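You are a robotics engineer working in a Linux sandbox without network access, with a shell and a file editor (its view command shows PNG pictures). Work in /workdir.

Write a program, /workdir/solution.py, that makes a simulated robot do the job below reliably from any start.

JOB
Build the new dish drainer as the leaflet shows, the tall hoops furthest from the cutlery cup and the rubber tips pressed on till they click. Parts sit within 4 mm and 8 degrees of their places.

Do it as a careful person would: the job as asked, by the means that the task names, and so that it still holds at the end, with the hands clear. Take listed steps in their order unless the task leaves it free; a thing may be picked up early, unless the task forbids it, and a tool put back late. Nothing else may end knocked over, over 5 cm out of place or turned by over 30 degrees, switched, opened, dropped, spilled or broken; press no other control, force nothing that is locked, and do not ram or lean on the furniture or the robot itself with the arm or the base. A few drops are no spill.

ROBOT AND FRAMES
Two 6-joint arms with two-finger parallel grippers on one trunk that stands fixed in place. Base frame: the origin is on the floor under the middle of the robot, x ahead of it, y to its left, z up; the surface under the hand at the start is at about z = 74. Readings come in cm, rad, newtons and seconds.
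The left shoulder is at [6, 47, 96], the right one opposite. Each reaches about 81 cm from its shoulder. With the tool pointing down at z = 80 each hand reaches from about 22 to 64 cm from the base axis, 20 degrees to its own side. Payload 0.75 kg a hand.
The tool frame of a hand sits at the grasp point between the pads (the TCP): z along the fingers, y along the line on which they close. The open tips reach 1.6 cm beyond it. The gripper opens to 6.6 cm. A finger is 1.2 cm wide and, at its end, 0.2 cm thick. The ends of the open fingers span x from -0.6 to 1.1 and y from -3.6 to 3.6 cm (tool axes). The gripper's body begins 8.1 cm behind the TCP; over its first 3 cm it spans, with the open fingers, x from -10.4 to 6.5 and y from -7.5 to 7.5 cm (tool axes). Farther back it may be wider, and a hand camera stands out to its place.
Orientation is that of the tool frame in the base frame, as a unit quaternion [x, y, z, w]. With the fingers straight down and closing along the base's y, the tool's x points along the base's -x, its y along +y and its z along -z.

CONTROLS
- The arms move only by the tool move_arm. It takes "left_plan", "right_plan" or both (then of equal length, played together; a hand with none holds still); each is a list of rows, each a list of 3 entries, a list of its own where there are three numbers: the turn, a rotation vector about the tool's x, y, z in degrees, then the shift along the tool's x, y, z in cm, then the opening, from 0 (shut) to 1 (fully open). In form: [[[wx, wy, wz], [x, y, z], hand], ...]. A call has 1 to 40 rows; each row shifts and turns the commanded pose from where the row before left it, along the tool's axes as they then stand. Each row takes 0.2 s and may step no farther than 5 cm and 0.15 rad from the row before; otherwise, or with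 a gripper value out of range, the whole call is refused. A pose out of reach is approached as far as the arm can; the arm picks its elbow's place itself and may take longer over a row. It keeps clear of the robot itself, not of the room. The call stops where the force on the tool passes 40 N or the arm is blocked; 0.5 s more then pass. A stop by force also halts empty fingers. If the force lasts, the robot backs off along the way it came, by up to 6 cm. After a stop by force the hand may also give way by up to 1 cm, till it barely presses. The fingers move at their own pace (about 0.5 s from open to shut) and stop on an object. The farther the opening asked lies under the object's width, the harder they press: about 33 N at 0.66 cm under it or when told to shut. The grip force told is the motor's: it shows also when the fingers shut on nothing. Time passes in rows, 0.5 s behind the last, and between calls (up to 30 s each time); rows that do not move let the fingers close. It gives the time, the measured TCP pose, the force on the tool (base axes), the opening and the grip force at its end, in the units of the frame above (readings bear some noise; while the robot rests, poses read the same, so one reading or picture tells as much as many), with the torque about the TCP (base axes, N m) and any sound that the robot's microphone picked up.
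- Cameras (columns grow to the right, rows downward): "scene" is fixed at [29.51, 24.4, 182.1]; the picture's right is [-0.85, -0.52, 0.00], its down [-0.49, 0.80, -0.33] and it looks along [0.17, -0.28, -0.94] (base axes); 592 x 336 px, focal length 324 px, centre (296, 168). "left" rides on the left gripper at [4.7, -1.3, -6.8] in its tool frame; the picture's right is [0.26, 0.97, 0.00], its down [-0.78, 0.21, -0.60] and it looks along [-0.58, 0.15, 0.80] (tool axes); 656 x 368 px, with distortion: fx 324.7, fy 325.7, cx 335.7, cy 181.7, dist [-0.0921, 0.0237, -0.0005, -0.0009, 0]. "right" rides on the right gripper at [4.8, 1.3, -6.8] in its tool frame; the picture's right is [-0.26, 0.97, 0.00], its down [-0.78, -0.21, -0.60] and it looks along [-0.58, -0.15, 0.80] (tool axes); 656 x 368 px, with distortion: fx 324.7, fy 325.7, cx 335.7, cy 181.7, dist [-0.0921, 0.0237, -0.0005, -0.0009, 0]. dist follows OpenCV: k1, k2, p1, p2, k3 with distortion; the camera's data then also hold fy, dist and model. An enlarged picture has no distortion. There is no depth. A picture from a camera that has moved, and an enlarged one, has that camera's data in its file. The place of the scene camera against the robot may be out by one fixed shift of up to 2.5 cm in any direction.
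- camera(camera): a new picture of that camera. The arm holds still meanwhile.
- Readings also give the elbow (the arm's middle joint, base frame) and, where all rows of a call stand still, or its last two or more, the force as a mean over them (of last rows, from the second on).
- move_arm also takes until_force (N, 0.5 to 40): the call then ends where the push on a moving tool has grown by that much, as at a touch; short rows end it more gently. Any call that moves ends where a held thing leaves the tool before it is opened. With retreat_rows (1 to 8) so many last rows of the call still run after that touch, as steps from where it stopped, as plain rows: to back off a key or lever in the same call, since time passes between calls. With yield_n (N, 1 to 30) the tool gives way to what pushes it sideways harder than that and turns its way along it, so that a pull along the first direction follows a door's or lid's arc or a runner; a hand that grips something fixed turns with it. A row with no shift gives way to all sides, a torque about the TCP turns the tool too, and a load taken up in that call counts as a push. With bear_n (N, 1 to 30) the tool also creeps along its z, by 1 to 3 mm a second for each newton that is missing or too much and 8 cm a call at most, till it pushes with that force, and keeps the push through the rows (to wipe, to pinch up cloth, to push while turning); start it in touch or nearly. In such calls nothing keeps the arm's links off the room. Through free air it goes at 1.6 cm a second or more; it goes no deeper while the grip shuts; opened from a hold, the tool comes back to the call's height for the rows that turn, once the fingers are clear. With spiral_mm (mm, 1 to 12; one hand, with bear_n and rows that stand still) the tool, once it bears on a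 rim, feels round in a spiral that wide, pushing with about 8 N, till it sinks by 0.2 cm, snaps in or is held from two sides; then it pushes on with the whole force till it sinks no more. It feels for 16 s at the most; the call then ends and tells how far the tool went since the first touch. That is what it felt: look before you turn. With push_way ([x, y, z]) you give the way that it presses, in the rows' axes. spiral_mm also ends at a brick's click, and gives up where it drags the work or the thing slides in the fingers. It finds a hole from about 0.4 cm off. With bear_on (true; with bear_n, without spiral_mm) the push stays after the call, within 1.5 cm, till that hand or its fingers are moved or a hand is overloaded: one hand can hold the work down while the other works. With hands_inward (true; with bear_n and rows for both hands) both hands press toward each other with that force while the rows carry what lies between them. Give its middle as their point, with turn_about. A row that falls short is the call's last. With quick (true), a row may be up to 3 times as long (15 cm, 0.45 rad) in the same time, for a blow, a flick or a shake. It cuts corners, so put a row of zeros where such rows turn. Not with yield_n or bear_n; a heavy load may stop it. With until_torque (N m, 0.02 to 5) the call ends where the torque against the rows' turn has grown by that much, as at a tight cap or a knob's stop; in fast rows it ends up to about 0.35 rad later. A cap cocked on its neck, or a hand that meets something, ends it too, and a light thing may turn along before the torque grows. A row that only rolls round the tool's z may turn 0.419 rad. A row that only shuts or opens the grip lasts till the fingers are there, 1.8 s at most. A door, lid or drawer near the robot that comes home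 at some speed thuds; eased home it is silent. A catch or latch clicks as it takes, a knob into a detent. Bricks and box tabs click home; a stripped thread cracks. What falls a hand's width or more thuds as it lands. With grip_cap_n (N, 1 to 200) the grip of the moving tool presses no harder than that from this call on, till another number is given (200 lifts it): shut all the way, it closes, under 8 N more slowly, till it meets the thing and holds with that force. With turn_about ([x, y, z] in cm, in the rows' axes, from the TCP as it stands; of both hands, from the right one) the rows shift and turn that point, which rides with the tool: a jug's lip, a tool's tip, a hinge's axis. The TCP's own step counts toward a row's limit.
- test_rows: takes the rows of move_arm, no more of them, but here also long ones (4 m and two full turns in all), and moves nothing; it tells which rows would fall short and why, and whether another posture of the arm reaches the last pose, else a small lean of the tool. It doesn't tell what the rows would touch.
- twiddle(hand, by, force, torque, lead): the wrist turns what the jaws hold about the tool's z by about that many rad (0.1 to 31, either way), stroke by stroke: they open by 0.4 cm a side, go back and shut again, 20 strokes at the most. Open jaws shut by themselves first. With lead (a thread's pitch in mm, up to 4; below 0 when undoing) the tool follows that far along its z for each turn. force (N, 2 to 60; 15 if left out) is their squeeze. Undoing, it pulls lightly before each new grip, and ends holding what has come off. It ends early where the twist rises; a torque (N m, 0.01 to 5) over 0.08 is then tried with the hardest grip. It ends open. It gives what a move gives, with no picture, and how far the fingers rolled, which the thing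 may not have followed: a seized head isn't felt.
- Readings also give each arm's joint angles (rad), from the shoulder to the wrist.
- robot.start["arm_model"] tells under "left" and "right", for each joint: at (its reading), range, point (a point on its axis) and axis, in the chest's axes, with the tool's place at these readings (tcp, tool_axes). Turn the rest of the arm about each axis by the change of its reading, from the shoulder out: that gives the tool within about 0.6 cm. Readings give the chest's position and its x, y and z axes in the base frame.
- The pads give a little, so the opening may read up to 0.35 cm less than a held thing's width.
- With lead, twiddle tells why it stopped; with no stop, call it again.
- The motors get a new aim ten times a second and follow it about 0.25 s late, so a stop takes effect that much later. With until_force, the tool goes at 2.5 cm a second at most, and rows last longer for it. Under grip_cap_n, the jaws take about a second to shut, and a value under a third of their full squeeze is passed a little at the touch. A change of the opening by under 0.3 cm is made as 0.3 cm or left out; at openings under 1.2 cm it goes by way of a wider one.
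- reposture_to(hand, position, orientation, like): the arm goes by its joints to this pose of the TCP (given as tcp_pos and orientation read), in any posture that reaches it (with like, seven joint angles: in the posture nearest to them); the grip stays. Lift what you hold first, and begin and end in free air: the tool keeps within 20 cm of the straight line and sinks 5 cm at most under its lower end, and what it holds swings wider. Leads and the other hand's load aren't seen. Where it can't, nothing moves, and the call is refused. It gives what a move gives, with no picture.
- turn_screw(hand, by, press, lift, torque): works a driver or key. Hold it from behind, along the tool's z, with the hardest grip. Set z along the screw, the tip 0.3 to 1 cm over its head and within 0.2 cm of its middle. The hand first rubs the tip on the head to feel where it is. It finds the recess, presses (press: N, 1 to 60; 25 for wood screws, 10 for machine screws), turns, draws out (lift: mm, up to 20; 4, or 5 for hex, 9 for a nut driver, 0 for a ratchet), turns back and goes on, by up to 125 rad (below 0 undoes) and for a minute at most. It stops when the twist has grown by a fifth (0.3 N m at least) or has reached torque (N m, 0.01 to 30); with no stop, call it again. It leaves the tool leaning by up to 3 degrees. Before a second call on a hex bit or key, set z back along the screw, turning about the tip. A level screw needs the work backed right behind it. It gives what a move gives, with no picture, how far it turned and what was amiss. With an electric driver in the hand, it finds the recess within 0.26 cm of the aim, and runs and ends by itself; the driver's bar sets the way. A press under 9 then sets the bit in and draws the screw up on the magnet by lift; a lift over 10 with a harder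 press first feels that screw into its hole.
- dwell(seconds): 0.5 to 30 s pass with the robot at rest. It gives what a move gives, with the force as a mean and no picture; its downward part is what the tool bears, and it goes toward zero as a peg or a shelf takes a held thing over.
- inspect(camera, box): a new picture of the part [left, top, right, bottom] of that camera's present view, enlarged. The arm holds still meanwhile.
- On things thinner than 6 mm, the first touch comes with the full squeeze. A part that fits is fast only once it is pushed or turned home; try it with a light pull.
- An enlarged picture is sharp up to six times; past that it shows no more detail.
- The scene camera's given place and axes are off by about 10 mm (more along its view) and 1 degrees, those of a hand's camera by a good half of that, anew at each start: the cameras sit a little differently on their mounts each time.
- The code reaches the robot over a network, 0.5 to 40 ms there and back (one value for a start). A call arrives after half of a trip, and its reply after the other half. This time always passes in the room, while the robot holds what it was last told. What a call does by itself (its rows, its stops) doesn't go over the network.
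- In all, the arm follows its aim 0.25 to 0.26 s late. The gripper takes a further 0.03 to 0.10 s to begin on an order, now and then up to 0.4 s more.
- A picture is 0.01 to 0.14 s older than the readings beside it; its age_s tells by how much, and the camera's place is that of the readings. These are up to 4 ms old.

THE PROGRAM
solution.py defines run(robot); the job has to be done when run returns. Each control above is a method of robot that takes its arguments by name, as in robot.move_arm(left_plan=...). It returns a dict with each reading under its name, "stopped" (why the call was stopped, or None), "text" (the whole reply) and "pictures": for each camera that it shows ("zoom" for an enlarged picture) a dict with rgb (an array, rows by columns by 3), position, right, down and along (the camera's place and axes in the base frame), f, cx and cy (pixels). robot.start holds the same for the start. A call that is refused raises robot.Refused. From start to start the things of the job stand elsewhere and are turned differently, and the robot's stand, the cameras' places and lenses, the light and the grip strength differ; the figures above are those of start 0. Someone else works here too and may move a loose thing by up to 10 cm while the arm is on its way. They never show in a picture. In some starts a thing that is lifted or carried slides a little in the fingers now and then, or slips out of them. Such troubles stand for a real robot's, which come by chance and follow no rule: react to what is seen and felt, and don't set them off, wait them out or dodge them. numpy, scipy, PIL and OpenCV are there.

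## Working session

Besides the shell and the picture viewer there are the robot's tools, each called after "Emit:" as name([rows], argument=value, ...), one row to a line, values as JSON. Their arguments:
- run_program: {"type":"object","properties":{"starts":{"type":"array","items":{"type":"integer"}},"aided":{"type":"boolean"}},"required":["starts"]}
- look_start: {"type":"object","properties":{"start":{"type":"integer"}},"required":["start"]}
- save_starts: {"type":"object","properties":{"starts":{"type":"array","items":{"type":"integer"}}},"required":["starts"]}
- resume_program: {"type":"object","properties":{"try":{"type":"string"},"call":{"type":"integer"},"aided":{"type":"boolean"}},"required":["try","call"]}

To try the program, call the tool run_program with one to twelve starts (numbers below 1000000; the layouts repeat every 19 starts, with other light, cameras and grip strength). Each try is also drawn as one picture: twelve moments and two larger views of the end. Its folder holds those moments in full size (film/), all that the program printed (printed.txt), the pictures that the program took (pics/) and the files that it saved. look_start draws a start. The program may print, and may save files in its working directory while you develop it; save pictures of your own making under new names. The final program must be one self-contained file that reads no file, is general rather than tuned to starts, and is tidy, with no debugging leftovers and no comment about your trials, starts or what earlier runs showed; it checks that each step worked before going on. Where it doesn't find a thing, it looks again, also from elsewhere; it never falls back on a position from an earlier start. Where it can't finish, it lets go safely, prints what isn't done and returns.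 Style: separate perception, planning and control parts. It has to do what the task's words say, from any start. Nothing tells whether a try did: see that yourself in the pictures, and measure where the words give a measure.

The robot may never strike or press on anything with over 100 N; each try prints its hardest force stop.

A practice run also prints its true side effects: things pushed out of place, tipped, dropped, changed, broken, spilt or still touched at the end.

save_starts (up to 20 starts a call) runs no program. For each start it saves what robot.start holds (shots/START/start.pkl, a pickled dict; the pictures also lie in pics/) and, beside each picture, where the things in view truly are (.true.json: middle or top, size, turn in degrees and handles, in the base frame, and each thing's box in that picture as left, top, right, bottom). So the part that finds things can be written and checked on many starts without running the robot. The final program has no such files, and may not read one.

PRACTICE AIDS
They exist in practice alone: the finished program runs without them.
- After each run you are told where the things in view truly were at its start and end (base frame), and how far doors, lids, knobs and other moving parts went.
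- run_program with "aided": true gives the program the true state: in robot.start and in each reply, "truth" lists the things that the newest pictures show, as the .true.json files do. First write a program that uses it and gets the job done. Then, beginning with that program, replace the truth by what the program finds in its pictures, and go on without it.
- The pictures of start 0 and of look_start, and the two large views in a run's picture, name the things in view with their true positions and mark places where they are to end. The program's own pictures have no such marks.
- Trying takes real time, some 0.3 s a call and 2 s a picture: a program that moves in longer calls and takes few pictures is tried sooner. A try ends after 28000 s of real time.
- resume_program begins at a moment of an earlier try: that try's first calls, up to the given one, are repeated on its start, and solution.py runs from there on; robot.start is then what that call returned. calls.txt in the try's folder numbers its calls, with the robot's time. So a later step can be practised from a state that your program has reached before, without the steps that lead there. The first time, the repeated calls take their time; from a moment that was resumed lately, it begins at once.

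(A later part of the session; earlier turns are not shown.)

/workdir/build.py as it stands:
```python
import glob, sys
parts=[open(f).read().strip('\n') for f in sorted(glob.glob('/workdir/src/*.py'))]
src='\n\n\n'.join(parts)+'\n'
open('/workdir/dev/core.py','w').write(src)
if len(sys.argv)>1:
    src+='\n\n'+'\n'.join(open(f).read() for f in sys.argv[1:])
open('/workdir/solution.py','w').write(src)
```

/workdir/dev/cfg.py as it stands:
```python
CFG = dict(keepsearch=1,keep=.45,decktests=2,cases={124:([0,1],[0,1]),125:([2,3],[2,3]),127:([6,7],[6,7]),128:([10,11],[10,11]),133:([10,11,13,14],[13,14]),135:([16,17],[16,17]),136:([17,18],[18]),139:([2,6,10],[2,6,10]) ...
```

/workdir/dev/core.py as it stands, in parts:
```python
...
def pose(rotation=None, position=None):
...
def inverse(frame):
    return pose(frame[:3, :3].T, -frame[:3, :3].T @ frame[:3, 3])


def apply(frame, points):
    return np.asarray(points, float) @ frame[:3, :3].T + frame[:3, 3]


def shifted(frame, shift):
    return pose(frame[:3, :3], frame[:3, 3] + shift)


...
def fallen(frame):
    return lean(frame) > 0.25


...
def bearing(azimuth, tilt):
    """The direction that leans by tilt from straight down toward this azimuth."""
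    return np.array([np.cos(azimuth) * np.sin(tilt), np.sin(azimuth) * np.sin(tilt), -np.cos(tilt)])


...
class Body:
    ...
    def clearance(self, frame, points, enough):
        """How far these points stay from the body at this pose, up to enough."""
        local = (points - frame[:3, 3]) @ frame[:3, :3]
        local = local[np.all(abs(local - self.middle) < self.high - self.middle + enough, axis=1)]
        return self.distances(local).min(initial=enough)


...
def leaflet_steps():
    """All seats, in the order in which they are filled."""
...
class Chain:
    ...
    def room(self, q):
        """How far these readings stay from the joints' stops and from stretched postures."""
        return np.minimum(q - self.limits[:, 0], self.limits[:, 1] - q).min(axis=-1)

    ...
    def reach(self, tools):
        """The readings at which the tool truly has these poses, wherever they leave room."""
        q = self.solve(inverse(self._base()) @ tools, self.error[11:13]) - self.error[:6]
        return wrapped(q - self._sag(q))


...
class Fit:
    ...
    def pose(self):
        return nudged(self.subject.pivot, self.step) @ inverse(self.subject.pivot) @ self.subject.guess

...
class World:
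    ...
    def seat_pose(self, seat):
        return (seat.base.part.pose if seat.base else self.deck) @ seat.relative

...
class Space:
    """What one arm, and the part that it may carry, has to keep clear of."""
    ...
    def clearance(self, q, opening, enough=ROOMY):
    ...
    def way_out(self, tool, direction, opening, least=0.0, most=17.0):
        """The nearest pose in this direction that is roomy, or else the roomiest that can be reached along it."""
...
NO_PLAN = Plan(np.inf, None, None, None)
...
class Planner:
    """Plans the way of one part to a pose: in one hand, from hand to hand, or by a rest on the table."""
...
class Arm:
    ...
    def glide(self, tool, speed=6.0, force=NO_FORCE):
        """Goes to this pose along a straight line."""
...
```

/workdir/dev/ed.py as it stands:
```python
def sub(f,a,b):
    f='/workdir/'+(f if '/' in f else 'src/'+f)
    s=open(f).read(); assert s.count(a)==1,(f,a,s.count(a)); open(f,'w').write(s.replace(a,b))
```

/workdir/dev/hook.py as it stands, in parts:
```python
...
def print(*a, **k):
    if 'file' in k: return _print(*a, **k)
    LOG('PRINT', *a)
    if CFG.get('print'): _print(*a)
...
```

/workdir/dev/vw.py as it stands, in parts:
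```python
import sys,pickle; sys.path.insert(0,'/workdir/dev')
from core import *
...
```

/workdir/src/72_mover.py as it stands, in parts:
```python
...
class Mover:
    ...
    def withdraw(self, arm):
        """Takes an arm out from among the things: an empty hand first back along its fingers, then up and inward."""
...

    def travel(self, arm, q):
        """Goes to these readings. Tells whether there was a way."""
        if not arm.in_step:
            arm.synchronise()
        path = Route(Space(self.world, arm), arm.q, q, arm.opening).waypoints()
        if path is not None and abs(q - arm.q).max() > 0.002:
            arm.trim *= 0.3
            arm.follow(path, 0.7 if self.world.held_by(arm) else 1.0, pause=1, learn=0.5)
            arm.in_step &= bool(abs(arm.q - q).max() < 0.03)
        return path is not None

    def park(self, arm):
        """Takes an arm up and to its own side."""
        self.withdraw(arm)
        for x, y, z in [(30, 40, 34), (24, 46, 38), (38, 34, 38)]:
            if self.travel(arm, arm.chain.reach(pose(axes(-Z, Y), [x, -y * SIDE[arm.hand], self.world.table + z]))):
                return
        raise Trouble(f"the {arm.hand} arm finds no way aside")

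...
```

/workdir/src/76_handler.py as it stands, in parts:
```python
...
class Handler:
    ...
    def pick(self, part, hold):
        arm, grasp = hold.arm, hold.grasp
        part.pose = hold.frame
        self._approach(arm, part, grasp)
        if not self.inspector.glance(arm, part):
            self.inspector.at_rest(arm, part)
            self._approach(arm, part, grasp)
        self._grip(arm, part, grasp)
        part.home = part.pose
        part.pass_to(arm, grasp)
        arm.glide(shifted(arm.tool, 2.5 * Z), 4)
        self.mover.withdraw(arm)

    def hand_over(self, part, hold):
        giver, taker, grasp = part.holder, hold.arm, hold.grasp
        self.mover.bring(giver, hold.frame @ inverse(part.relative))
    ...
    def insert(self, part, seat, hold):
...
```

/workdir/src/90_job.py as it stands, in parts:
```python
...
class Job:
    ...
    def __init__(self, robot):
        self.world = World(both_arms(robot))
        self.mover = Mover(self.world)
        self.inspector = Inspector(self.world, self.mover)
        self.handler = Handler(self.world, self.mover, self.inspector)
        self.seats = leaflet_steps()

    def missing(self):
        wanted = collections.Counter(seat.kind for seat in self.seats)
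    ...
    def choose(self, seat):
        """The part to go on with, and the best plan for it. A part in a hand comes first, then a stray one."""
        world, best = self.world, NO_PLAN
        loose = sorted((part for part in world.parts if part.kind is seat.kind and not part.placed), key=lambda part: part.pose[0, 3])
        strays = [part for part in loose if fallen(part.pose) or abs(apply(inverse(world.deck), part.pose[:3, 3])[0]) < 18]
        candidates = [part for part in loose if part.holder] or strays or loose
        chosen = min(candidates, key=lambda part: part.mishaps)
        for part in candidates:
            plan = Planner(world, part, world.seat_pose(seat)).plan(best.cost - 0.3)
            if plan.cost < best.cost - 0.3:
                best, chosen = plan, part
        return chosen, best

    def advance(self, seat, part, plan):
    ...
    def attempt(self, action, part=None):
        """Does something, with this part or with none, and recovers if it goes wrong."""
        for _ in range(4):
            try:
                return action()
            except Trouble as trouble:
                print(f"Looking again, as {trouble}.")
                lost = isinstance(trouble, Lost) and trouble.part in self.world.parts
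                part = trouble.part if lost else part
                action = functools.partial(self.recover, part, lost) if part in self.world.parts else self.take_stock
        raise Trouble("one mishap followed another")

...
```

```bash
cd /workdir; cat src/70_arm.py src/74_inspector.py
```

```text
# ======================================================================================
# Control: one arm
# ======================================================================================
NO_FORCE = np.zeros(3)


class Arm:
    """Drives one arm by its joints, making up for their sag and friction."""

    SAG = np.array([0, 0.015, 0.010, 0.011, 0.007, 0])
    FRICTION = np.array([0.0045, 0.001, 0.0072, 0.0028, 0.0016, 0.0055])
    LOADED_FRICTION = np.array([0, 0.0095, 0, 0, 0, 0])
    STIFFNESS = 100 * np.array([120, 225, 200, 45, 70, 10])

    def __init__(self, robot, hand):
        self.robot, self.hand, self.partner = robot, hand, None
        self.chain = Chain(hand, robot.start)
        self.camera = HandCamera(robot, hand, self.chain)
        self.read(robot.start)
        self.trim, self.way = np.zeros(6), np.zeros(6)
        self.aim, self.jaws, self.in_step = self.q, 1.0, False
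        self.gripped, self.snaps = 0.0, 0

    def read(self, reply):
        """Takes the readings of both arms, since the idle one creeps."""
        self.reply = reply
        for arm in filter(None, (self, self.partner)):
            arm.q, arm.opening = joint_reading(reply, arm.hand, arm.chain), reply[arm.hand + "_opening"]

    @property
    def tool(self):
        return self.chain.tool(self.q)

    @property
    def emptied(self):
        """Whether what the jaws had gripped has gone."""
        return self.opening < 0.4 * self.gripped

    def shape(self, q=None, opening=None):
        return arm_things(self.hand, self.chain, self.q if q is None else q, self.opening if opening is None else opening)

    def _aim_for(self, q, force=NO_FORCE):
        """The command that brings the joints to q, each coming the way it last went. If the tool is held up there, the soft
        joints are bent so that it presses with this force."""
        load = self.chain.load(q)
        bend = force @ self.chain.jacobian(q)[:3] / self.STIFFNESS
        return q - self.SAG * load + self.way * (self.FRICTION + self.LOADED_FRICTION * abs(load)) + self.trim + bend

    def _rows(self, aim, pace):
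        """Rows that take the command to these joint angles."""
        count = 1
        while True:
            poses = [self.chain.forward(self.aim + (aim - self.aim) * k / count) for k in range(count + 1)]
            steps = [inverse(a) @ b for a, b in zip(poses, poses[1:])]
            worst = max(np.max(np.divide(gap(np.eye(4), step), (4.8, 0.145))) for step in steps) / pace
            if worst <= 1:
                self.aim = aim
                return [[np.degrees(rotation_vector(step[:3, :3])).tolist(), step[:3, 3].tolist(), self.jaws]
                        for step in steps]
            count = max(count + 1, int(count * worst))

    def _still(self, count):
        return [[[0, 0, 0], [0, 0, 0], self.jaws]] * count

    def _play(self, rows):
        for first in range(0, len(rows), 40):
            self.read(self.robot.move_arm(**{self.hand + "_plan": rows[first:first + 40]}))
            self.snaps += any(line.startswith("heard") and ("snap" in line or "click" in line)
                              for line in self.reply["text"].splitlines())
            if self.reply["stopped"] or "out of reach" in self.reply["text"]:
                self.way[:], self.aim, self.in_step = 0, self.q, False
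                raise Trouble(f"the {self.hand} arm stopped: {self.reply['stopped'] or 'out of reach'}")
            if self.emptied:
                raise Trouble(f"the {self.hand} hand has lost what it held")

    def synchronise(self):
        """Makes the robot's command the same as the one kept here. Needs free air."""
        self.trim[:] = 0
        self.aim = self._aim_for(self.q)
        tool = self.chain.forward(self.aim)
        try:
            self.read(self.robot.reposture_to(hand=self.hand, position=tool[:3, 3].tolist(),
                                              orientation=Rotation.from_matrix(tool[:3, :3]).as_quat().tolist(),
                                              like=np.insert(self.aim, 2, 0).tolist()))
            self.in_step = True
        except self.robot.Refused:
            self.aim = self.q

    def follow(self, path, pace=1.0, pause=0, learn=0.0, force=NO_FORCE):
        """Goes through these joint readings, with pause rows of rest at each."""
        rows, last = [], self.q
        for q in path:
            self.way = np.clip((q - last) / 0.0015, -1, 1)
            rows += self._rows(self._aim_for(q, force), pace) + self._still(pause)
            last = q
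        self._play(rows)
        self.trim = np.clip(self.trim + learn * (last - self.q), -0.02, 0.02)

    def glide(self, tool, speed=6.0, force=NO_FORCE):
        """Goes to this pose along a straight line."""
        start = self.tool
        count = int(max(np.divide(gap(start, tool), (1.0, 0.08)))) + 1
        path = self.chain.reach(np.array([between(start, tool, (k + 1) / count) for k in range(count)]))
        if self.chain.room(path).min() < min(self.chain.room(self.q) - 0.02, -0.12) or abs(np.diff([self.q, *path], axis=0)).max() > 1:
            raise Trouble(f"the {self.hand} arm cannot go straight there")
        self.follow(path, speed / 24, force=force)

    def miss(self, tool, points):
        """By how much these points of the tool would have to move for it to be at this pose."""
        return apply(tool, points) - apply(self.tool, points)

    def settle(self, tool, points, tolerance, tries=6):
        """Brings these points of the tool within tolerance of their places. Gives the miss that is left."""
        for attempt in range(tries + 1):
            miss = np.linalg.norm(self.miss(tool, points) * (1, 1, 0.4), axis=1).max()
            if miss < tolerance or attempt == tries:
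                return miss
            self.follow([self.chain.reach(tool)], learn=0.5)

    def bear(self, q, force, direction=-Z):
        """Makes the tool, held up at readings q, press in this direction with this force."""
        self._play(self._rows(self._aim_for(q, force * direction), 0.15))

    def relax(self):
        """Takes the strain out of the joints, so that the tool neither presses nor creeps."""
        self.way[:] = 0
        self.bear(self.q, 0)

    def set_jaws(self, opening):
        """Opens or shuts the jaws to this width."""
        jaws = float(np.clip(opening / FULL_OPENING, 0, 1))
        if jaws != self.jaws:
            self.jaws, self.gripped = jaws, 0.0
            self._play(self._still(1))

    def grip(self):
        """Shuts the jaws, and gives the width at which they stop."""
        self.set_jaws(0)
        self.gripped = self.opening
        return self.gripped

    def feel(self):
        """Stands still for a moment, so that the jaws follow what they hold."""
        self.read(self.robot.dwell(seconds=1.0))


def both_arms(robot):
    arms = {hand: Arm(robot, hand) for hand in HANDS}
    for hand, arm in arms.items():
        arm.partner = arms[OTHER[hand]]
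    return arms
# ======================================================================================
# Control: looking
# ======================================================================================
def resting(part):
    """The subject for a part that no hand holds."""
    frame, turn = part.pose, 0.04 if part.kind.turns == 2 else 1e-3
    hidden = part.kind.depth + 0.1 if part.placed and part.kind is not TIP else holder_height(part.kind)
    capped = part.kind is POST and any(other.carrier is part for other in part.world.parts)
    return Subject(part.body, frame, frame, (0.04, 0.04, turn, 0.15, 0.15, 1e-3 if capped else 0.3),
                   0 if fallen(frame) else frame[2, 3] + hidden)


class Inspector:
    """Moves the hands' cameras to good places and brings the world up to date from what they show."""

    GOOD, FAIR = 0.65, 0.4

    def __init__(self, world, mover):
        self.world, self.mover, self.sights = world, mover, Sights(world)

    def _snap(self, arm, subject=None):
        if subject:
            reach = subject.body.box + np.sign(subject.body.box - subject.body.middle)
            view = arm.camera.zoom(apply(subject.guess, reach), arm.q)
        else:
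            view = arm.camera.whole()
        view.blockers = self.world.robot_in_view(arm, view.q)
        return view

    def _free(self, arm):
        self.mover.withdraw(arm)
        arm.set_jaws(FULL_OPENING)

    def _visit(self, arm, ranked):
        """Goes to the best of these postures to which there is a way. Gives what is known after a look from there."""
        return next((known for q, known in ranked[:5] if self.mover.travel(arm, q)), None)

    def _sight_deck(self, calibration, arm, count):
        """Takes pictures till the arm has so many sightings of the deck. Tells whether they all fit together."""
        world = self.world
        for attempt in range(45):
            if calibration.count(arm.hand) >= count or calibration.misfits >= 3:
                break
            found = bool(calibration.sightings) and attempt % 8 < 7
            middle = calibration.deck[:3, 3] if found else np.array([46, 0, world.table])
            steepest, scatter = (1.0, 6) if found else (0.6, 3 + attempt / 2)
            postures = self.sights.around(arm, middle + [-2, 0, 2], (21, 35), steepest, 10, scatter)
            with contextlib.suppress(Trouble):
                if self._visit(arm, [(q, True) for q in itertools.islice(postures, 5)]):
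                    if calibration.add(arm.camera.whole(), middle):
                        world.table, world.deck = calibration.table, calibration.deck
        self.mover.park(arm)
        return calibration.misfits < 3 and calibration.count(arm.hand) >= count / 2

    def calibrate(self):
        """Finds the deck, and fits both arms and their cameras to pictures of it. Begins anew if it is moved meanwhile."""
        world, earliest = self.world, []
        for _ in range(4):
            calibration = Calibration({hand: arm.camera for hand, arm in world.arms.items()})
            done = all(self._sight_deck(calibration, world.arms[hand], count)
                       for hand, count in [("left", 10), ("right", 16), ("left", 16)])
            earliest = earliest if len(earliest) > 2 else calibration.sightings[:3]
            if done:
                world.leaflet = calibration.deck_as_seen(earliest)
                return
        raise Trouble("the deck was not found")

    def seek(self, arms, low, high, count=6):
        """A search over this box, made of new pictures from these arms, or None if they cannot look there."""
        points = np.array(list(itertools.product(*np.linspace(0.9 * low + 0.1 * high, 0.1 * low + 0.9 * high, 5).T)))
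        known, views = np.zeros((len(points), 3, 3)), []
        for arm in arms:
            self._free(arm)
            for _ in range(count // len(arms)):
                after = self._visit(arm, self.sights.for_region(arm, points, known))
                if after is not None:
                    known = after
                    views.append(self._snap(arm))
        return Search(views, low, high, self.world.table) if len(views) > 1 else None

    def _fit(self, views, subject):
        fit = Fit(views, subject)
        if fit.quality > self.GOOD:
            return fit
        wide = Fit(views, subject._replace(spread=np.multiply(subject.spread, 3.5)))
        return max(fit, Fit(views, subject._replace(guess=wide.pose)), key=lambda fit: fit.quality)

    def measure(self, arm, subject, without, steepest=1.3, fewest=2, others=(), holder=None):
        """The fit of a subject to new pictures from this arm and to the other views, or None if it does not show.
        If the subject rides on a holder, the fit is as if that had stayed where it is now."""
        still = holder and holder.tool
        self._free(arm)
        things, views, fit = self.world.things(without), [], None
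        known = np.diag(1 / np.square(subject.spread))
        while len(views) < fewest + 2:
            known = self._visit(arm, self.sights.for_subject(arm, subject, things, known, steepest, not views))
            if known is None:
                break
            views.append(covered(self._snap(arm, subject), things))
            if holder:
                views[-1].pose = still @ inverse(holder.tool) @ views[-1].pose
            if len(views) >= fewest:
                fit = self._fit([*others, *views], subject)
                if fit.quality < self.GOOD and len(views) > fewest:
                    latest = self._fit([*others, *views[-fewest:]], subject)
                    fit = latest if latest.quality > fit.quality + 0.2 else fit
                if fit.quality > self.GOOD and fit.doubt < 0.07:
                    break
        return fit if fit and fit.quality > self.FAIR else None

    def held(self, part, most_doubt):
        """Measures a held part with the other hand's camera; a tip is small enough to show in the holder's own, too.
        Tells whether it showed clearly enough."""
        arm, tool = part.holder, part.holder.tool
        subject = Subject(part.body, part.pose, backed(tool, -0.5), (0.05, 0.08, 0.04, 0.3, 0.15, 0.3), 0)
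        own = [covered(self._snap(arm, subject), self.world.things([part]))] if part.kind is TIP else []
        fit = self.measure(arm.partner, subject, [part], others=own, holder=arm)
        if clear := bool(fit) and fit.doubt < most_doubt:
            part.relative = inverse(tool) @ fit.pose
        return clear

    def in_hand(self, part):
        """Measures how a part sits in the fingers. Where it shows badly, it is held out for that and brought back."""
        arm, there = part.holder, part.holder.tool
        if not self.held(part, 0.12):
            self.mover.park(arm.partner)
            self.mover.withdraw(arm)
            self._visit(arm, [(q, True) for q in self.sights.held_out(arm)])
            if not self.held(part, np.inf):
                raise Lost(part)
            self.mover.bring(arm, there)

    def at_rest(self, arm, part):
        """Measures a part that no hand holds."""
        if not (fit := self.measure(arm, resting(part), [part])):
            raise Lost(part)
        part.pose = fit.pose

    def near_hand(self, part):
        """Searches all round the fingers for a part that has swung in them. Tells whether it is there."""
        arm, reach = part.holder, part.body.size + 1
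        search = self.seek([arm.partner], arm.tool[:3, 3] - reach, arm.tool[:3, 3] + reach, 4)
        for frame in search.find(part.kind, 1, self.world.things([part]), upright=False) if search else []:
            if part.body.clearance(frame, apply(arm.tool, np.outer([-1, 0, 1], Z)), 9) < 1:
                part.pose = frame
                return True
        return False

    def glance(self, arm, part):
        """Tells whether a part shows, from where the hand stands, as it should, and then corrects its pose a little."""
        subject = resting(part)._replace(pivot=backed(arm.tool, -STAND_OFF), spread=(0.02, 0.02, 0.03, 0.15, 0.2, 0.06))
        fit = Fit([covered(self._snap(arm), self.world.things([part]))], subject)
        if fit.quality > self.GOOD:
            part.pose = fit.pose
        return fit.quality > self.GOOD

    def overview(self, parts):
        """Looks over the deck, and gives those of these parts that do not show clearly where they should be."""
        world, unclear = self.world, []
        corners = apply(world.deck, block((-17, -12, 1), (17, 12, 13)))
        views = []
        for arm in world.arms.values():
            search = self.seek([arm], corners.min(axis=0), corners.max(axis=0), 3)
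            views += search.views if search else []
            self.mover.park(arm)
        for part in parts:
            fit = Fit([covered(view, world.things([part])) for view in views], resting(part)) if views else None
            if fit and fit.quality > self.GOOD and fit.doubt < 0.12:
                part.pose = fit.pose
            else:
                unclear.append(part)
        return unclear

    def _sockets(self, arm, fewest):
        """The deck's pose by the holes of its sockets, or None if they are not near their places."""
        deck = self.world.deck
        fit = self.measure(arm, Subject(HOLES, deck, deck, (1e-4, 1e-4, 0.008, 0.15, 0.15, 0.03), 0), [DECK], 0.8, fewest)
        return stay_pose([*fit.pose[:2, 3], heading(fit.pose)], self.world.table) if fit and fit.quality > 0.5 else None

    def _deck_anew(self, arm):
        """Searches for the deck by its holes and by the wires that stand in them."""
        world = self.world
        wires = [apply(inverse(world.deck) @ part.pose, part.body.core["black"]) for part in world.parts
                 if part.placed and part.kind in (HANDLE, TALL_HOOP, LOW_HOOP)]
        corners = apply(world.deck, block((-22, -17, 0), (22, 17, 13)))
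        surveyed, world.surveyed = world.surveyed, False
        try:
            search = self.seek([arm], corners.min(axis=0), corners.max(axis=0), 4)
        finally:
            world.surveyed = surveyed
        loose = [(part.body, part.pose) for part in world.parts if not part.placed]
        return search.stand(np.vstack([SOCKETS[:, :3], *wires]), world.deck, loose) if search else world.deck

    def deck(self, arm):
        """Checks where the deck stands, and finds it anew if it has been moved. Tells how far it has gone."""
        world, before = self.world, self.world.deck
        for attempt in range(5):
            found = self._sockets(arm, 3 if attempt else 1)
            if found is None:
                world.deck = self._deck_anew(arm)
                continue
            moved = np.linalg.norm(apply(found, HOLES.box) - apply(before, HOLES.box), axis=1).max()
            if moved < 0.15 or attempt:
                world.deck = before if moved < 0.15 else found
                return moved
        raise Trouble("the deck was not found again")
```

```bash
cd /workdir; cat dev/hook.py; cat mk.sh; cat lg.py
```

```text
# ---------------- development hook (never part of the final file) ----------------
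import os, time, pickle, traceback, re, sys
np.set_printoptions(precision=2, suppress=True, linewidth=200)
_L = dict(depth=0, calls=0, clock=0.0, pic=0, t0=time.time(), truth={})
def LOG(*a):
    with open('log.txt', 'a') as f: print('%4d %4.0f ' % (_L['calls'], _L['clock']) + ' ' * _L['depth'], *a, file=f)
def _pz(T): return '[%.2f %.2f %.2f h%.0f l%.1f]' % (*T[:3, 3], np.degrees(heading(T)), np.degrees(lean(T)))
def _d(o):
    if isinstance(o, Part): return o.kind.name + _pz(o.pose)
    if isinstance(o, Arm): return o.hand
    if isinstance(o, Seat): return 'seat ' + o.kind.name
    if isinstance(o, Hold):
        g = o.grasp.frame
        return '%s(%.1f,%.1f,%.1f p%d l%d c%.1f)' % (o.arm.hand[0], *apply(g, [.15, 0, .6]), np.degrees(np.arccos(np.clip(-g[2, 2], -1, 1))), np.degrees(np.arcsin(min(1, abs(g[2, 1])))), o.cost)
    if isinstance(o, Plan): return 'plan %.1f %s %s %s' % (o.cost, _d(o.first), o.way, _d(o.second)) if o.way else 'noplan'
    if isinstance(o, Fit): return 'fit q%.2f n%d v%d d%.3f step %s %s' % (o.quality, o.count, len(o.views), o.doubt, np.degrees(o.step[:3]).round(1), o.step[3:].round(2))
    if isinstance(o, (float, np.floating)): return '%.2f' % o
    if isinstance(o, (bool, np.bool_, int, str)): return str(o)
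    if type(o) is tuple: return ' '.join(map(_d, o))
    return ''
class _Robot:
    def __init__(s, r): s.r = r; s.start = r.start; s.Refused = r.Refused
    def __getattr__(s, n):
        def call(**k):
            _L['calls'] += 1
            try: o = getattr(s.r, n)(**k)
            except s.Refused as e:
                LOG('REFUSED', n, str(e)[:200]); raise
            _L['clock'] = o.get('clock', _L['clock']); _L['last'] = o
            odd = [l for l in o['text'].split('\n') if l.strip() and not re.match(r'stops so far|(left|right)_|clock|chest|Picture|picture|(left|right) joints allow', l)]
            odd = [l for l in odd if l not in _L.setdefault('plain', set())]
            if n in ('camera', 'inspect'): odd = []
            if odd or o['stopped']: LOG('!!', n, o['stopped'], ' | '.join(odd)[:260], [o.get(h + '_joint angles') for h in HANDS] if o['stopped'] or 'leant' in o['text'] else '')
            for t in o.get('truth') or []: _L['truth'].setdefault(t['name'], []).append(t)
            return o
        return call
def _draw(f):
    ims = []; k = 0
    for o in getattr(f, 'outlines', []):
        im = (255 * (o.view.rgb / 255.) ** .65).astype(np.uint8)
        for p in o.pixels:
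            ok = f.matched[k] if hasattr(f, 'matched') and k < len(f.matched) else 0
            cv2.circle(im, tuple(int(round(a)) for a in p), 1, (0, 255, 0) if ok else (255, 0, 0), -1); k += 1
        ims.append(cv2.resize(im, (492, 276), interpolation=cv2.INTER_AREA))
    return ims
def _save(ims, name):
    if not ims: return ''
    os.makedirs('dbg', exist_ok=True); _L['pic'] += 1; n = '%03d_%s' % (_L['pic'], name)
    cv2.imwrite('dbg/' + n + '.jpg', np.hstack(ims)[:, :, ::-1], [cv2.IMWRITE_JPEG_QUALITY, 80]); return n
def _wrap(cls, name, pre=True):
    f = getattr(cls, name)
    def g(self, *a, **k):
        head = ' '.join(x for x in map(_d, a) if x)
        if pre: LOG('>', name, head)
        _L['depth'] += 1; _L['fit'] = None
        try: r = f(self, *a, **k)
        except Trouble as e:
            _L['depth'] -= 1; LOG('X', name, e, _fitinfo(name, True)); raise
        _L['depth'] -= 1
        after = ' '.join(_d(x) for x in a if isinstance(x, Part))
        if isinstance(r, Fit): _L['fit'] = r
        info = _fitinfo(name, r is None and name == 'measure')
        if not pre: LOG('=', name, head if not after else after, '->', _d(r) if not isinstance(r, Fit) else '', info)
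        return r
    setattr(cls, name, g)
def _fitinfo(name, bad):
    f = _L.get('fit'); _L['fit'] = None
    if f is None or name not in ('measure', 'glance'): return ''
    if bad or f.quality < CFG.get('keep', 0.5):
        pickle.dump((f.views, f.subject), open('fit_%03d.pkl' % (_L['pic'] + 1), 'wb'))
    return _d(f) + ' ' + _save(_draw(f), name)
_fi = Fit.__init__
def _fi2(s, *a, **k): _fi(s, *a, **k); _L['fit'] = s
Fit.__init__ = _fi2
for c, names in [(Handler, 'pick hand_over set_down insert draw_deck put_away'), (Inspector, 'calibrate'), (Job, 'survey recover find_anew check')]:
    for n in names.split(): _wrap(c, n)
for c, names in [(Inspector, 'measure glance deck _deck_anew in_hand at_rest near_hand'), (Job, 'choose'), (Arm, 'settle'), (Handler, '_line_up _lower _press _tip_in'), (Mover, 'park')]:
    for n in names.split(): _wrap(c, n, False)
_lw = Handler._lower
def _lw2(s, part, goal):
    r = _lw(s, part, goal)
    LOG('LOWERED', part.kind.name, r, '%.2f %.2f' % s._offset(part, goal))
    if not r and CFG.get('diag'):
        try:
            told = apply(part.pose, part.body.feet) - apply(goal, part.body.feet)
            f = None
            if f:
                seen = apply(f.pose, part.body.feet) - apply(goal, part.body.feet)
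                LOG('DIAG told', told[[0, -1]].round(2).tolist(), 'seen', seen[[0, -1]].round(2).tolist(), 'lean %.1f %.1f' % (np.degrees(lean(part.pose)), np.degrees(lean(f.pose))))
            o = part.holder.partner; v = o.camera.zoom(apply(goal, block(part.body.low - 1, np.r_[part.body.high[:2] + 1, 3])), o.q)
            LOG(_save([(255 * (v.rgb / 255.) ** .55).astype(np.uint8)], 'feet'))
        except Trouble as e: LOG('DIAG failed', e)
    return r
Handler._lower = _lw2
_ti = Handler._line_up
def _ti2(s, part, goal):
    if part.body.hollow: LOG('CORNER', goal[:2, 2].round(2))
    return _ti(s, part, goal)
Handler._line_up = _ti2
_gl = Arm.glide
def _gl2(s, tool, speed=6.0, *a):
    _gl(s, tool, speed, *a)
    if speed in (2, 2.4) and CFG.get('slow'): LOG('slow miss', (s.tool - tool)[:3, 3].round(2), 'turn %.1f' % np.degrees(gap(s.tool, tool)[1]))
Arm.glide = _gl2
_ho = Sights.held_out
def _ho2(s, arm):
    r = _ho(s, arm); LOG('HELD OUT', len(r)); return r
Sights.held_out = _ho2
_se = Job.seated
def _se2(s, seat):
    if seat.base and not seat.base.part: return _se(s, seat)
    p = seat.part; g = s.world.seat_pose(seat); r = inverse(g) @ p.pose
    if getattr(p, '_shown', None) is p.relative: return _se(s, seat)
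    p._shown = p.relative
    LOG('SEATED', p.kind.name, (apply(r, p.body.middle) - p.body.middle).round(2), 'lean %.1f' % np.degrees(lean(r)), 'turn %.1f' % np.degrees(wrapped(heading(r), np.pi)) if p.kind.turns == 2 else '')
    return _se(s, seat)
Job.seated = _se2
_sj = Arm.set_jaws
def _sj2(s, o):
    _sj(s, o)
    if o == 0: LOG('gripped', s.hand, s.opening)
Arm.set_jaws = _sj2
_be = Arm.bear
def _be2(s, q, f, *a):
    _be(s, q, f, *a)
    if f: LOG('bear', f, 'off', (s.tool[:3, 3] - s.chain.tool(q)[:3, 3]).round(2), 'F', s.reply[s.hand + '_contact_force'], 'turn %.1f' % np.degrees(gap(s.tool, s.chain.tool(q))[1]))
Arm.bear = _be2
_ca = Calibration.add
def _ca2(s, v, m):
    r = _ca(s, v, m); _L.setdefault('cal', []).append(int(r)); _L['calobj'] = s; return r
Calibration.add = _ca2
_sf = Search.find
def _sf2(s, kind, most, things, upright):
    r = _sf(s, kind, most, things, upright)
    ims = []
    for v in s.views:
        im = (255 * (v.rgb / 255.) ** .65).astype(np.uint8)
        for T in r:
            for _, px in hulls(v, kind.body, T): cv2.polylines(im, [px.round().astype(np.int32)], True, (0, 255, 0))
        ims.append(cv2.resize(im, (492, 276), interpolation=cv2.INTER_AREA))
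    bad = len(r) < most
    if (bad or not upright) and CFG.get('keepsearch'): pickle.dump((s.views, s.low, kind.name, things), open('search_%03d.pkl' % (_L['pic'] + 1), 'wb'))
    LOG('find', kind.name, len(r), 'of', most, *map(_pz, r), _save(ims, 'find') if bad or not upright else '')
    return r
Search.find = _sf2
class _Stop(BaseException): pass
class _P(pickle.Pickler):
    def persistent_id(s, o):
        if isinstance(o, _Robot): return 'robot'
        for k, v in globals().items():
            if o is v and isinstance(v, (Kind, Body)): return k
        if isinstance(o, Body):
            for k, v in globals().items():
                if isinstance(v, Kind) and v.body is o: return k + '.body'
        if isinstance(o, type) and o.__name__ in globals() and globals()[o.__name__] is o and o.__module__ == __name__: return o.__name__
class _U(pickle.Unpickler):
    def persistent_load(s, k): return _L['robot'] if k == 'robot' else eval(k)
class pickle_:
    loads = staticmethod(pickle.loads)
    @staticmethod
    def dump(o, f): _P(f).dump(o); f.close()
_pk = pickle; pickle = pickle_
_ch = Job.choose
def _ch2(s, seat):
    k = s.seats.index(seat)
    if k >= CFG.get('stop', 99): raise _Stop()
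    if k != _L.get('seat'):
        _L['seat'] = k
        if k == 0 and 'calobj' in _L:
            LOG('cal', ''.join(map(str, _L['cal'])), 'table %.2f' % s.world.table, _pz(s.world.deck), *[np.degrees(a.chain.error[:6]).round(1) for a in s.world.arms.values()])
        os.makedirs('state', exist_ok=True); pickle.dump(s, open('state/%02d_%d.pkl' % (k, _L['calls']), 'wb'))
        LOG('==== seat', k, seat.kind.name, 'real %.0f' % (time.time() - _L['t0']))
    return _ch(s, seat)
Job.choose = _ch2
_fo = Arm.follow
def _fo2(s, path, *a, **k):
    q0, t0 = s.q, s.trim.copy(); _fo(s, path, *a, **k)
    _L.setdefault('moves', []).append((s.hand, len(path), k.get('learn', 0), q0, path[-1], s.aim, s.q, s.way.copy(), t0, s.chain.load(s.q), s.chain.jacobian(s.q)))
Arm.follow = _fo2
_print = print
def print(*a, **k):
    if 'file' in k: return _print(*a, **k)
    LOG('PRINT', *a)
    if CFG.get('print'): _print(*a)
_run = run
def run(robot):
    robot = _L['robot'] = _Robot(robot)
    try:
        if CFG.get('states'): CFG['state'] = CFG['states'][int(os.getcwd().split('start')[-1])]
        if CFG.get('state'):
            job = _U(open(CFG['state'], 'rb')).load(); _L['calls'] = int(CFG['state'].split('_')[-1][:-4])
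            for p in job.world.parts: p.home = getattr(p, 'home', p.pose)
            for h, a in job.world.arms.items(): a.partner = job.world.arms[OTHER[h]]
            if 'script' in CFG: CFG['script'](job)
            else: job.complete(); job.leave()
        elif 'script' in CFG: CFG['script'](Job(robot))
        else: _run(robot)
    except _Stop: pass
    except Exception:
        LOG(traceback.format_exc()); _print(traceback.format_exc()[-300:])
    pickle.dump(_L.get('moves'), open('moves.pkl', 'wb'))
    import resource; LOG('END real %.0f cpu %.0f mb %.0f' % (time.time() - _L['t0'], time.process_time(), resource.getrusage(0).ru_maxrss / 1024))
#!/bin/bash
# usage: ./mk.sh "dict(stop=3)" [extra files]
cd /workdir; echo "CFG = ${1:-{\}}" > dev/cfg.py; shift; python3 build.py dev/cfg.py dev/hook.py "$@"; python3 -m py_compile solution.py
import sys,glob,re
# lg.py run [-q] : one line a seat, and all troubles
for r in sorted(sum([glob.glob('/workdir/runs/%s*'%a) for a in sys.argv[1:] if a[0]!='-'],[])):
    print('##',r.split('/')[-1]); cur=''; odd=False
    def flush():
        global cur,odd
        if cur and (odd or '-q' not in sys.argv): print(cur)
        cur=''; odd=False
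    for l in open(r+'/log.txt'):
        l=l.rstrip(); t=l[10:].strip(); call=l[:4].strip()
        if t.startswith('==== seat'): flush(); cur=t[10:].split(' real')[0]+':'
        elif t.startswith('> check'): flush(); cur='check:'
        elif t.startswith('> '): cur+=' '+t.split()[1][:4]+(re.findall(r' ([lr])\(',t) or [''])[0].upper()
        elif t.startswith('= _line_up'): cur+=' '+t.split('->')[1].strip()
        elif t.startswith('HELD OUT'): cur+=' OUT'
        elif t.startswith('DIAG'): cur+='\n    '+t
        elif t.startswith('bear'): cur+=' b'+t.split()[1]
        elif t.startswith('= glance') and 'False' in t: cur+=' (glance q%s %s)'%(re.search(r'fit q([\d.]+)',t)[1],t.split()[-1][:3])
        elif t.startswith('SEATED'): cur+=' %.2f'%sum(float(x)**2 for x in t[t.index('[')+1:t.index(']')].split())**.5+'/'+t.split('lean ')[1].split()[0]
        elif t.startswith('= measure') and 'fit q' in t and float(re.search(r'fit q([\d.]+)',t)[1])<.55: cur+=' (q%s %s)'%(re.search(r'fit q([\d.]+)',t)[1],t.split()[-1][:3])
        elif t.startswith('!!') and 'heard: snap' in t and 'stopped' not in t and 'leant' not in t: cur+=' CLICK'
        elif t.startswith(('PRINT','!!','REFUSED','Traceback')) or 'Error' in l: cur+='\n    @%s %s\n   '%(call,t[:230] or l[:200]); odd=True
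        elif t.startswith('find') and t.endswith('_find'): cur+='\n    @%s %s\n   '%(call,t[:100]+' '+t[-8:]); odd=True
        elif t.startswith('END'): flush(); print(l)
    flush()
```

```bash
cd /workdir; cp -r src src_bak_043; cat dev/ed.py; cat src/10_geometry.py; cat dev/s_drop.py
```

```text
def sub(f,a,b):
    f='/workdir/'+(f if '/' in f else 'src/'+f)
    s=open(f).read(); assert s.count(a)==1,(f,a,s.count(a)); open(f,'w').write(s.replace(a,b))
# ======================================================================================
# Geometry
# ======================================================================================
def pose(rotation=None, position=None):
    result = np.eye(4)
    if rotation is not None:
        result[:3, :3] = rotation
    if position is not None:
        result[:3, 3] = position
    return result


def inverse(frame):
    return pose(frame[:3, :3].T, -frame[:3, :3].T @ frame[:3, 3])


def apply(frame, points):
    return np.asarray(points, float) @ frame[:3, :3].T + frame[:3, 3]


def shifted(frame, shift):
    return pose(frame[:3, :3], frame[:3, 3] + shift)


def backed(tool, distance):
    return shifted(tool, -distance * tool[:3, 2])


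def rotation(vector):
    return cv2.Rodrigues(np.asarray(vector, float))[0]


def rotation_vector(matrix):
    return Rotation.from_matrix(matrix).as_rotvec()


def rot_x(angle):
    c, s = np.cos(angle), np.sin(angle)
    return np.array([[1.0, 0, 0], [0, c, -s], [0, s, c]])


def rot_y(angle):
    c, s = np.cos(angle), np.sin(angle)
    return np.array([[c, 0, s], [0, 1.0, 0], [-s, 0, c]])


def rot_z(angle):
    c, s = np.cos(angle), np.sin(angle)
    return np.array([[c, -s, 0], [s, c, 0], [0, 0, 1.0]])


def unit(vector):
    vector = np.asarray(vector, float)
    return vector / np.maximum(np.linalg.norm(vector, axis=-1, keepdims=True), 1e-12)


def cross(a, b):
    return np.array([a[1] * b[2] - a[2] * b[1], a[2] * b[0] - a[0] * b[2], a[0] * b[1] - a[1] * b[0]])


def axes(z_axis, y_axis):
    """The rotation with this z axis and a y axis as near to the given one as can be."""
    z_axis = unit(z_axis)
    y_axis = unit(y_axis - z_axis * np.dot(y_axis, z_axis))
    return np.column_stack([cross(y_axis, z_axis), y_axis, z_axis])


def nudged(frame, step):
    """The frame turned by step[:3] and shifted by step[3:6], both in its own axes."""
    return frame @ pose(rotation(step[:3]), step[3:6])


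def between(start, end, share):
    turn = rotation_vector(start[:3, :3].T @ end[:3, :3])
    return pose(start[:3, :3] @ rotation(turn * share), start[:3, 3] + (end[:3, 3] - start[:3, 3]) * share)


def gap(a, b):
    """Distance and angle between two poses."""
    cosine = (np.trace(a[:3, :3].T @ b[:3, :3]) - 1) / 2
    return np.linalg.norm(a[:3, 3] - b[:3, 3]), np.arccos(np.clip(cosine, -1, 1))


def heading(frame):
    return np.arctan2(frame[1, 0], frame[0, 0])


def lean(frame):
    return np.arccos(np.clip(frame[2, 2], -1, 1))


def fallen(frame):
    return lean(frame) > 0.25


def wrapped(angle, period=2 * np.pi):
    return (angle + period / 2) % period - period / 2


def bearing(azimuth, tilt):
    """The direction that leans by tilt from straight down toward this azimuth."""
    return np.array([np.cos(azimuth) * np.sin(tilt), np.sin(azimuth) * np.sin(tilt), -np.cos(tilt)])
_N = int(os.getcwd().split('start')[-1]); _R = np.random.default_rng(_N + CFG.get('seed', 0))
_pl = Arm._play
def _pl2(s, rows):
    d = _L.get('drop')
    if d and d[0] is s and s.gripped:
        if d[1] < len(rows):
            k = d[1]; _L['drop'] = None
            if k: _pl(s, rows[:k])
            LOG('DROP at', s.tool[:3, 3].round(1))
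            z = [0, 0, 0]; wide = min((s.gripped + 1.0) / 6.6, 1)
            s.robot.move_arm(**{s.hand + '_plan': [[z, z, wide]] * 4})
            s.robot.move_arm(**{s.hand + '_plan': [[z, z, 0.0]] * 2})
            s.read(s.robot.dwell(seconds=0.5)); s.way[:], s.aim, s.in_step = 0, s.q, False
            raise Trouble('injected drop')
        d[1] -= len(rows)
    _pl(s, rows)
Arm._play = _pl2
_gr = Handler._grip
def _gr2(s, arm, part, grasp):
    _gr(s, arm, part, grasp)
    if not part.holder and _L.get('seat') in _L['todo']:
        _L['todo'].remove(_L['seat']); _L['drop'] = [arm, int(_R.integers(4, 26))]
Handler._grip = _gr2
def _script(job):
    w = job.world; job.park(); job.inspector.calibrate(); job.survey()
    for k in range(CFG.get('decktests', 0)):
        true = w.deck; a = _R.uniform(0, 6.3); d = _R.uniform(3, 10); t = _R.uniform(-.35, .35)
        w.deck = shifted(true, d * np.array([np.cos(a), np.sin(a), 0])) @ pose(rot_z(t))
        try: job.inspector.deck(w.arms[HANDS[k % 2]]); LOG('DECKTEST %.1f %.0f' % (d, np.degrees(t)), '-> %.2f %.2f' % (gap(true, w.deck)[0], np.degrees(gap(true, w.deck)[1])))
        except Trouble as e: LOG('DECKTEST %.1f %.0f FAILED' % (d, np.degrees(t)), e)
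        w.deck = true; job.park()
    real, _L['todo'] = CFG['cases'][_N]; _L['todo'] = list(_L['todo'])
    job.seats = job.seats[:max(real) + 1]
    for k, seat in enumerate(job.seats):
        if k not in real:
            p = Part(w, seat.kind, w.seat_pose(seat)); w.parts.append(p); p.pass_to(None, seat=seat); seat.part = p
    extra = collections.Counter(p.kind for p in w.parts) 
    Job.missing = lambda s: extra - collections.Counter(p.kind for p in w.parts)
    try: job.build(); print('built')
    except Trouble as e: print('gave up', e)
    job.leave()
CFG['script'] = _script
```

```bash
cd /workdir; cat > /tmp/e.py <<'EOF'
import sys; sys.path.insert(0,'/workdir/dev')
from ed import sub
sub('72_mover.py','''    def travel(self, arm, q):''','''    def disentangle(self, arm):
        """Draws a held part away from things that it lies against or under, whichever way gains the most room."""
        space, ways = Space(self.world, arm), list(itertools.product(np.radians(range(0, 360, 30)), (1.65, 2.4)))
        for _ in range(3):
            if space.clearance(arm.q, arm.opening) < 0.5:
                ends = [space.way_out(arm.tool, bearing(*way), arm.opening, most=12) for way in ways]
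                arm.glide(max(ends, key=lambda tool: space.clearance(arm.chain.reach(tool), arm.opening)), 4)
                self.withdraw(arm)

    def travel(self, arm, q):''')
sub('76_handler.py','''        arm.glide(shifted(arm.tool, 2.5 * Z), 4)
        self.mover.withdraw(arm)
''','''        arm.glide(shifted(arm.tool, 2.5 * Z), 4)
        self.mover.withdraw(arm)
        if fallen(part.home):
            self.mover.disentangle(arm)
''')
sub('90_job.py','''        """The part to go on with, and the best plan for it. A part in a hand comes first, then a stray one."""
        world, best = self.world, NO_PLAN
        loose = sorted((part for part in world.parts if part.kind is seat.kind and not part.placed), key=lambda part: part.pose[0, 3])
        strays = [part for part in loose if fallen(part.pose) or abs(apply(inverse(world.deck), part.pose[:3, 3])[0]) < 18]
        candidates = [part for part in loose if part.holder] or strays or loose
        chosen = min(candidates, key=lambda part: part.mishaps)
        for part in candidates:
            plan = Planner(world, part, world.seat_pose(seat)).plan(best.cost - 0.3)
            if plan.cost < best.cost - 0.3:
                best, chosen = plan, part
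        return chosen, best
''','''        """The part to go on with, and the best plan for it. A part in a hand comes first, then a stray one in reach."""
        world, best = self.world, NO_PLAN
        loose = [part for part in world.parts if part.kind is seat.kind and not part.placed]
        loose = sorted([part for part in loose if part.holder] or loose, key=lambda part: part.pose[0, 3])
        strays = [part for part in loose if fallen(part.pose) or abs(apply(inverse(world.deck), part.pose[:3, 3])[0]) < 18]
        chosen = min(strays or loose, key=lambda part: part.mishaps)
        for candidates in (strays, [part for part in loose if part not in strays]):
            for part in [] if best.way else candidates:
                plan = Planner(world, part, world.seat_pose(seat)).plan(best.cost - 0.3)
                if plan.cost < best.cost - 0.3:
                    best, chosen = plan, part
        return chosen, best
''')
sub('90_job.py','''        self.seats = leaflet_steps()
''','''        self.seats = leaflet_steps()
        self.failures = (Trouble, robot.Refused, np.linalg.LinAlgError)
''')
sub('90_job.py','''            except Trouble as trouble:
                print(f"Looking again''','''            except self.failures as trouble:
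                print(f"Looking again''')
sub('90_job.py','''            with contextlib.suppress(Trouble):
                if part :=''','''            with contextlib.suppress(*self.failures):
                if part :=''')
sub('90_job.py','''            with contextlib.suppress(Trouble):
                self.mover.park(arm)''','''            with contextlib.suppress(*self.failures):
                self.mover.park(arm)''')
sub('90_job.py','''        except Trouble as trouble:
            undone''','''        except self.failures as trouble:
            undone''')
EOF
python3 /tmp/e.py; ./mk.sh "dict(keepsearch=1,keep=.45,slow=1)"; cat src/40_view.py src/52_sights.py
```

```text
# ======================================================================================
# Perception: pictures and cameras
# ======================================================================================
# For each material: the mix of the colours' logarithms in which it stands out from what lies around it.
TONES = {"black": (-0.5, -0.5, -0.5), "beech": (2.4, 0.0, -3.0), "teal": (-2.0, 2.0, 0.0), "hole": (-0.8, -0.8, -0.8)}
MATERIALS = [*TONES, "deck", "robot"]
# The share of each material's outline that can be expected to show: beech is much like the table, and teal mirrors it.
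SHOWING = np.array([1.0, 0.55, 0.88, 1.0])


class View:
    """A picture with its lens, and the joint readings of the hand that took it."""

    def __init__(self, picture, hand, q):
        self.hand, self.q = hand, q
        self.rgb = np.asarray(picture["rgb"])
        self.gray = self.rgb.astype(np.float32).mean(axis=2)
        self.size = np.array(self.gray.shape[::-1])
        self.focal = np.array([picture["f"], picture.get("fy") or picture["f"]], float)
        self.centre = np.array([picture["cx"], picture["cy"]]) - 0.5
        self.dist = None if picture.get("dist") is None else np.array(picture["dist"], float)
        self.pose, self.blockers, self.cover = None, [], None
        self.tones = {}

    def tone(self, material):
        if material not in self.tones:
            colours = np.log(cv2.GaussianBlur(self.rgb.astype(np.float32), (0, 0), 0.7) + 12)
            self.tones[material] = colours @ np.float32(TONES[material])
        return self.tones[material]

    def project(self, points, camera=None):
        """Pixels of these points; those beside or behind the camera land far outside."""
        camera = self.pose if camera is None else camera
        local = (np.asarray(points, float) - camera[:3, 3]) @ camera[:3, :3]
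        depth = np.maximum(local[..., 2], 1e-3)
        x, y = local[..., 0] / depth, local[..., 1] / depth
        if self.dist is not None:
            k1, k2, p1, p2, _ = self.dist
            r = np.minimum(x * x + y * y, 3.0)
            scale = 1 + k1 * r + k2 * r * r
            x, y = (x * (scale + 2 * p1 * np.clip(y, -2, 2)) + p2 * (r + 2 * np.minimum(x * x, 3)),
                    y * (scale + 2 * p2 * np.clip(x, -2, 2)) + p1 * (r + 2 * np.minimum(y * y, 3)))
        return np.clip(np.stack([x, y], axis=-1) * self.focal + self.centre, -9999, 9999)

    def depth(self, points):
        return (points - self.pose[:3, 3]) @ self.pose[:3, 2]

    def inside(self, pixels, border=0.0):
        return np.all((pixels >= border) & (pixels <= self.size - 1 - border), axis=-1)


def sample(image, pixels):
    """The image's values at these pixels."""
    flat = pixels.reshape(-1, 2).astype(np.float32)
    padded = np.zeros((-(-max(len(flat), 1) // 1024) * 1024, 2), np.float32)
    padded[:len(flat)] = flat
    values = cv2.remap(image, padded.reshape(-1, 1024, 2), None, cv2.INTER_LINEAR, borderMode=cv2.BORDER_REPLICATE)
    return values.reshape((-1,) + image.shape[2:])[:len(flat)].reshape(pixels.shape[:-1] + image.shape[2:])


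def camera_pose(picture):
    u, _, v = np.linalg.svd(np.column_stack([picture["right"], picture["down"], picture["along"]]))
    return pose(u @ v, picture["position"])


def tool_reading(reply, hand):
    return pose(Rotation.from_quat(reply[hand + "_orientation"]).as_matrix(), reply[hand + "_tcp_pos"])


def joint_reading(reply, hand, chain):
    """The joint angles, sharpened by the finer reading of the tool's pose."""
    q = np.delete(reply[hand + "_joint angles"], 2)
    told, at = tool_reading(reply, hand), chain.forward(q)
    miss = np.r_[told[:3, 3] - at[:3, 3], rotation_vector(told[:3, :3] @ at[:3, :3].T)]
    weight = np.array([1 / 0.012] * 3 + [1 / 0.0008] * 3)
    rows = np.vstack([chain.jacobian(q) * weight[:, None], np.eye(6) / 0.0007])
    return q + np.linalg.lstsq(rows, np.r_[miss * weight, np.zeros(6)], rcond=None)[0]


class HandCamera:
    """Takes the pictures of one hand's camera and knows how it sits on the tool."""

    def __init__(self, robot, hand, chain):
        self.robot, self.hand, self.chain = robot, hand, chain
        picture = robot.start["pictures"][hand]
        q = joint_reading(robot.start, hand, chain)
        self.told_mount = inverse(chain.forward(q)) @ camera_pose(picture)
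        self.error = np.zeros(6)
        self.lens = View(picture, hand, q)

    @property
    def mount(self):
        return nudged(self.told_mount, self.error)

    def place(self, view):
        view.pose = self.chain.tool(view.q) @ self.mount
        return view

    def _view(self, picture):
        q = self.chain.solve(camera_pose(picture) @ inverse(self.told_mount))
        return self.place(View(picture, self.hand, q))

    def preview(self, q):
        """A view without a picture of its own, as from readings q."""
        view = copy.copy(self.lens)
        view.q = q
        return self.place(view)

    def whole(self):
        return self._view(self.robot.camera(camera=self.hand)["pictures"][self.hand])

    def zoom(self, points, q, margin=8.0):
        """An enlarged picture that takes in these points, with the arm at readings q."""
        size = self.lens.size
        pixels = np.clip(self.lens.project(points, self.chain.tool(q) @ self.mount), 0, size)
        low, high = pixels.min(axis=0) - margin, pixels.max(axis=0) + margin
        span = size * np.clip(np.max((high - low) / size), 1 / 6, 1)
        corner = np.clip((low + high - span) / 2, 0, size - span)
        box = [int(round(value)) for value in np.r_[corner, corner + span]]
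        return self._view(self.robot.inspect(camera=self.hand, box=box)["pictures"]["zoom"])

    def aimed(self, target, distance, direction, up, pixel=(330, 80)):
        """The tool pose from which target shows at this pixel, seen along direction, the camera on its up side."""
        mount = self.mount
        ray = mount[:3, :3] @ unit(np.r_[(pixel - self.lens.centre) / self.lens.focal, 1])
        turn = axes(direction, cross(direction, up)) @ axes(ray, cross(ray, X)).T
        return pose(turn, target - distance * unit(direction) - turn @ mount[:3, 3])
# ======================================================================================
# Planning: where to look from
# ======================================================================================
class Sights:
    """Chooses the postures from which a hand's camera learns the most."""

    def __init__(self, world):
        self.world, self.random = world, np.random.default_rng(0)

    def _roomy(self, arm, tools):
        """The postures for those of these poses that are easily reached and roomy."""
        space, postures = Space(self.world, arm), arm.chain.reach(np.array(tools))
        postures = postures[(arm.chain.room(postures) > 0.08) & (abs(postures[:, 3]) < 2.2)]
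        return (q for q in postures if space.roomy(q, arm.opening))

    def around(self, arm, target, distances, steepest, count, scatter=0.0):
        """Postures from which the camera is aimed at target, leaning no farther than steepest."""
        random = self.random
        for stretch in (1.0, 1.3):
            tools = [arm.camera.aimed(target + random.uniform(-scatter, scatter, 3) * [1, 1, 0],
                                      random.uniform(*distances) * stretch,
                                      bearing(random.uniform(-np.pi, np.pi), steepest * random.uniform() ** 0.6),
                                      random.normal(size=3)) for _ in range(20 * count)]
            yield from self._roomy(arm, tools)

    def held_out(self, arm):
        """Postures, the nearest first, in which an arm shows what it holds to the other one's camera."""
        side, random = SIDE[arm.hand], self.random
        spot = [self.world.leaflet[0, 3] - 9, -4 * side, self.world.table + 27]
        tools = [pose(axes(bearing(side * random.uniform(0.7, 1.6), random.uniform(0.7, 1.2)), random.normal(size=3)), spot)
                 for _ in range(60)]
        return sorted(self._roomy(arm, tools), key=lambda q: travel_cost(arm.q, q))

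    def _preview(self, arm, q, things):
        view = arm.camera.preview(q)
        view.blockers = self.world.robot_in_view(arm, q)
        return covered(view, things)

    def for_subject(self, arm, subject, things, known, steepest, may_stay):
        """Postures, the best first, each with what is known of the subject's pose after a look from there."""
        body, ranked = subject.body, []
        middle, distances = apply(subject.guess, body.middle), np.array([15, 27]) + min(body.size, 25) * 0.35
        postures = [arm.q] * may_stay + list(itertools.islice(self.around(arm, middle, distances, steepest, 30), 30))
        for q in postures:
            view = self._preview(arm, q, things)
            slopes = Outline(view, body, subject.guess, subject.floor).slopes(subject.pivot)
            noise = (0.005 * np.linalg.norm(middle - view.pose[:3, 3])) ** 2 + len(slopes) * 0.015 ** 2
            after = known + slopes.T @ slopes / noise
            cost = np.log(doubt(subject, np.linalg.inv(after))) + 0.04 * travel_cost(arm.q, q) - 0.1 * np.log(len(slopes) + 1)
            if len(slopes) >= Fit.FEWEST / 2:
                ranked.append((cost, q, after))
        return [entry[1:] for entry in sorted(ranked, key=lambda entry: entry[0])]

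    def for_region(self, arm, points, known):
        """Postures, the best first, each with how well these points are pinned down after a look from there."""
        things, ranked, size = self.world.things([DECK]), [], np.ptp(points, axis=0).max() / 2
        for q in itertools.islice(self.around(arm, points.mean(axis=0), (size + 14, size + 28), 0.9, 40, 0.45 * size), 40):
            view = self._preview(arm, q, things)
            pixels, depth = view.project(points), view.depth(points)
            near, material = lookup(view.cover, pixels).T
            seen = view.inside(pixels, 5) & (near > depth - 1) & (material != MATERIALS.index("robot"))
            rays = unit(points - view.pose[:3, 3])
            after = known + (np.eye(3) - rays[:, :, None] * rays[:, None]) * (seen * np.minimum((size + 22) / depth, 1))[:, None, None]
            gain = np.mean(np.log(np.minimum(np.linalg.eigvalsh(after), 2) + 0.1))
            ranked.append((0.01 * travel_cost(arm.q, q) - gain, q, after))
        return [entry[1:] for entry in sorted(ranked, key=lambda entry: entry[0])]
```

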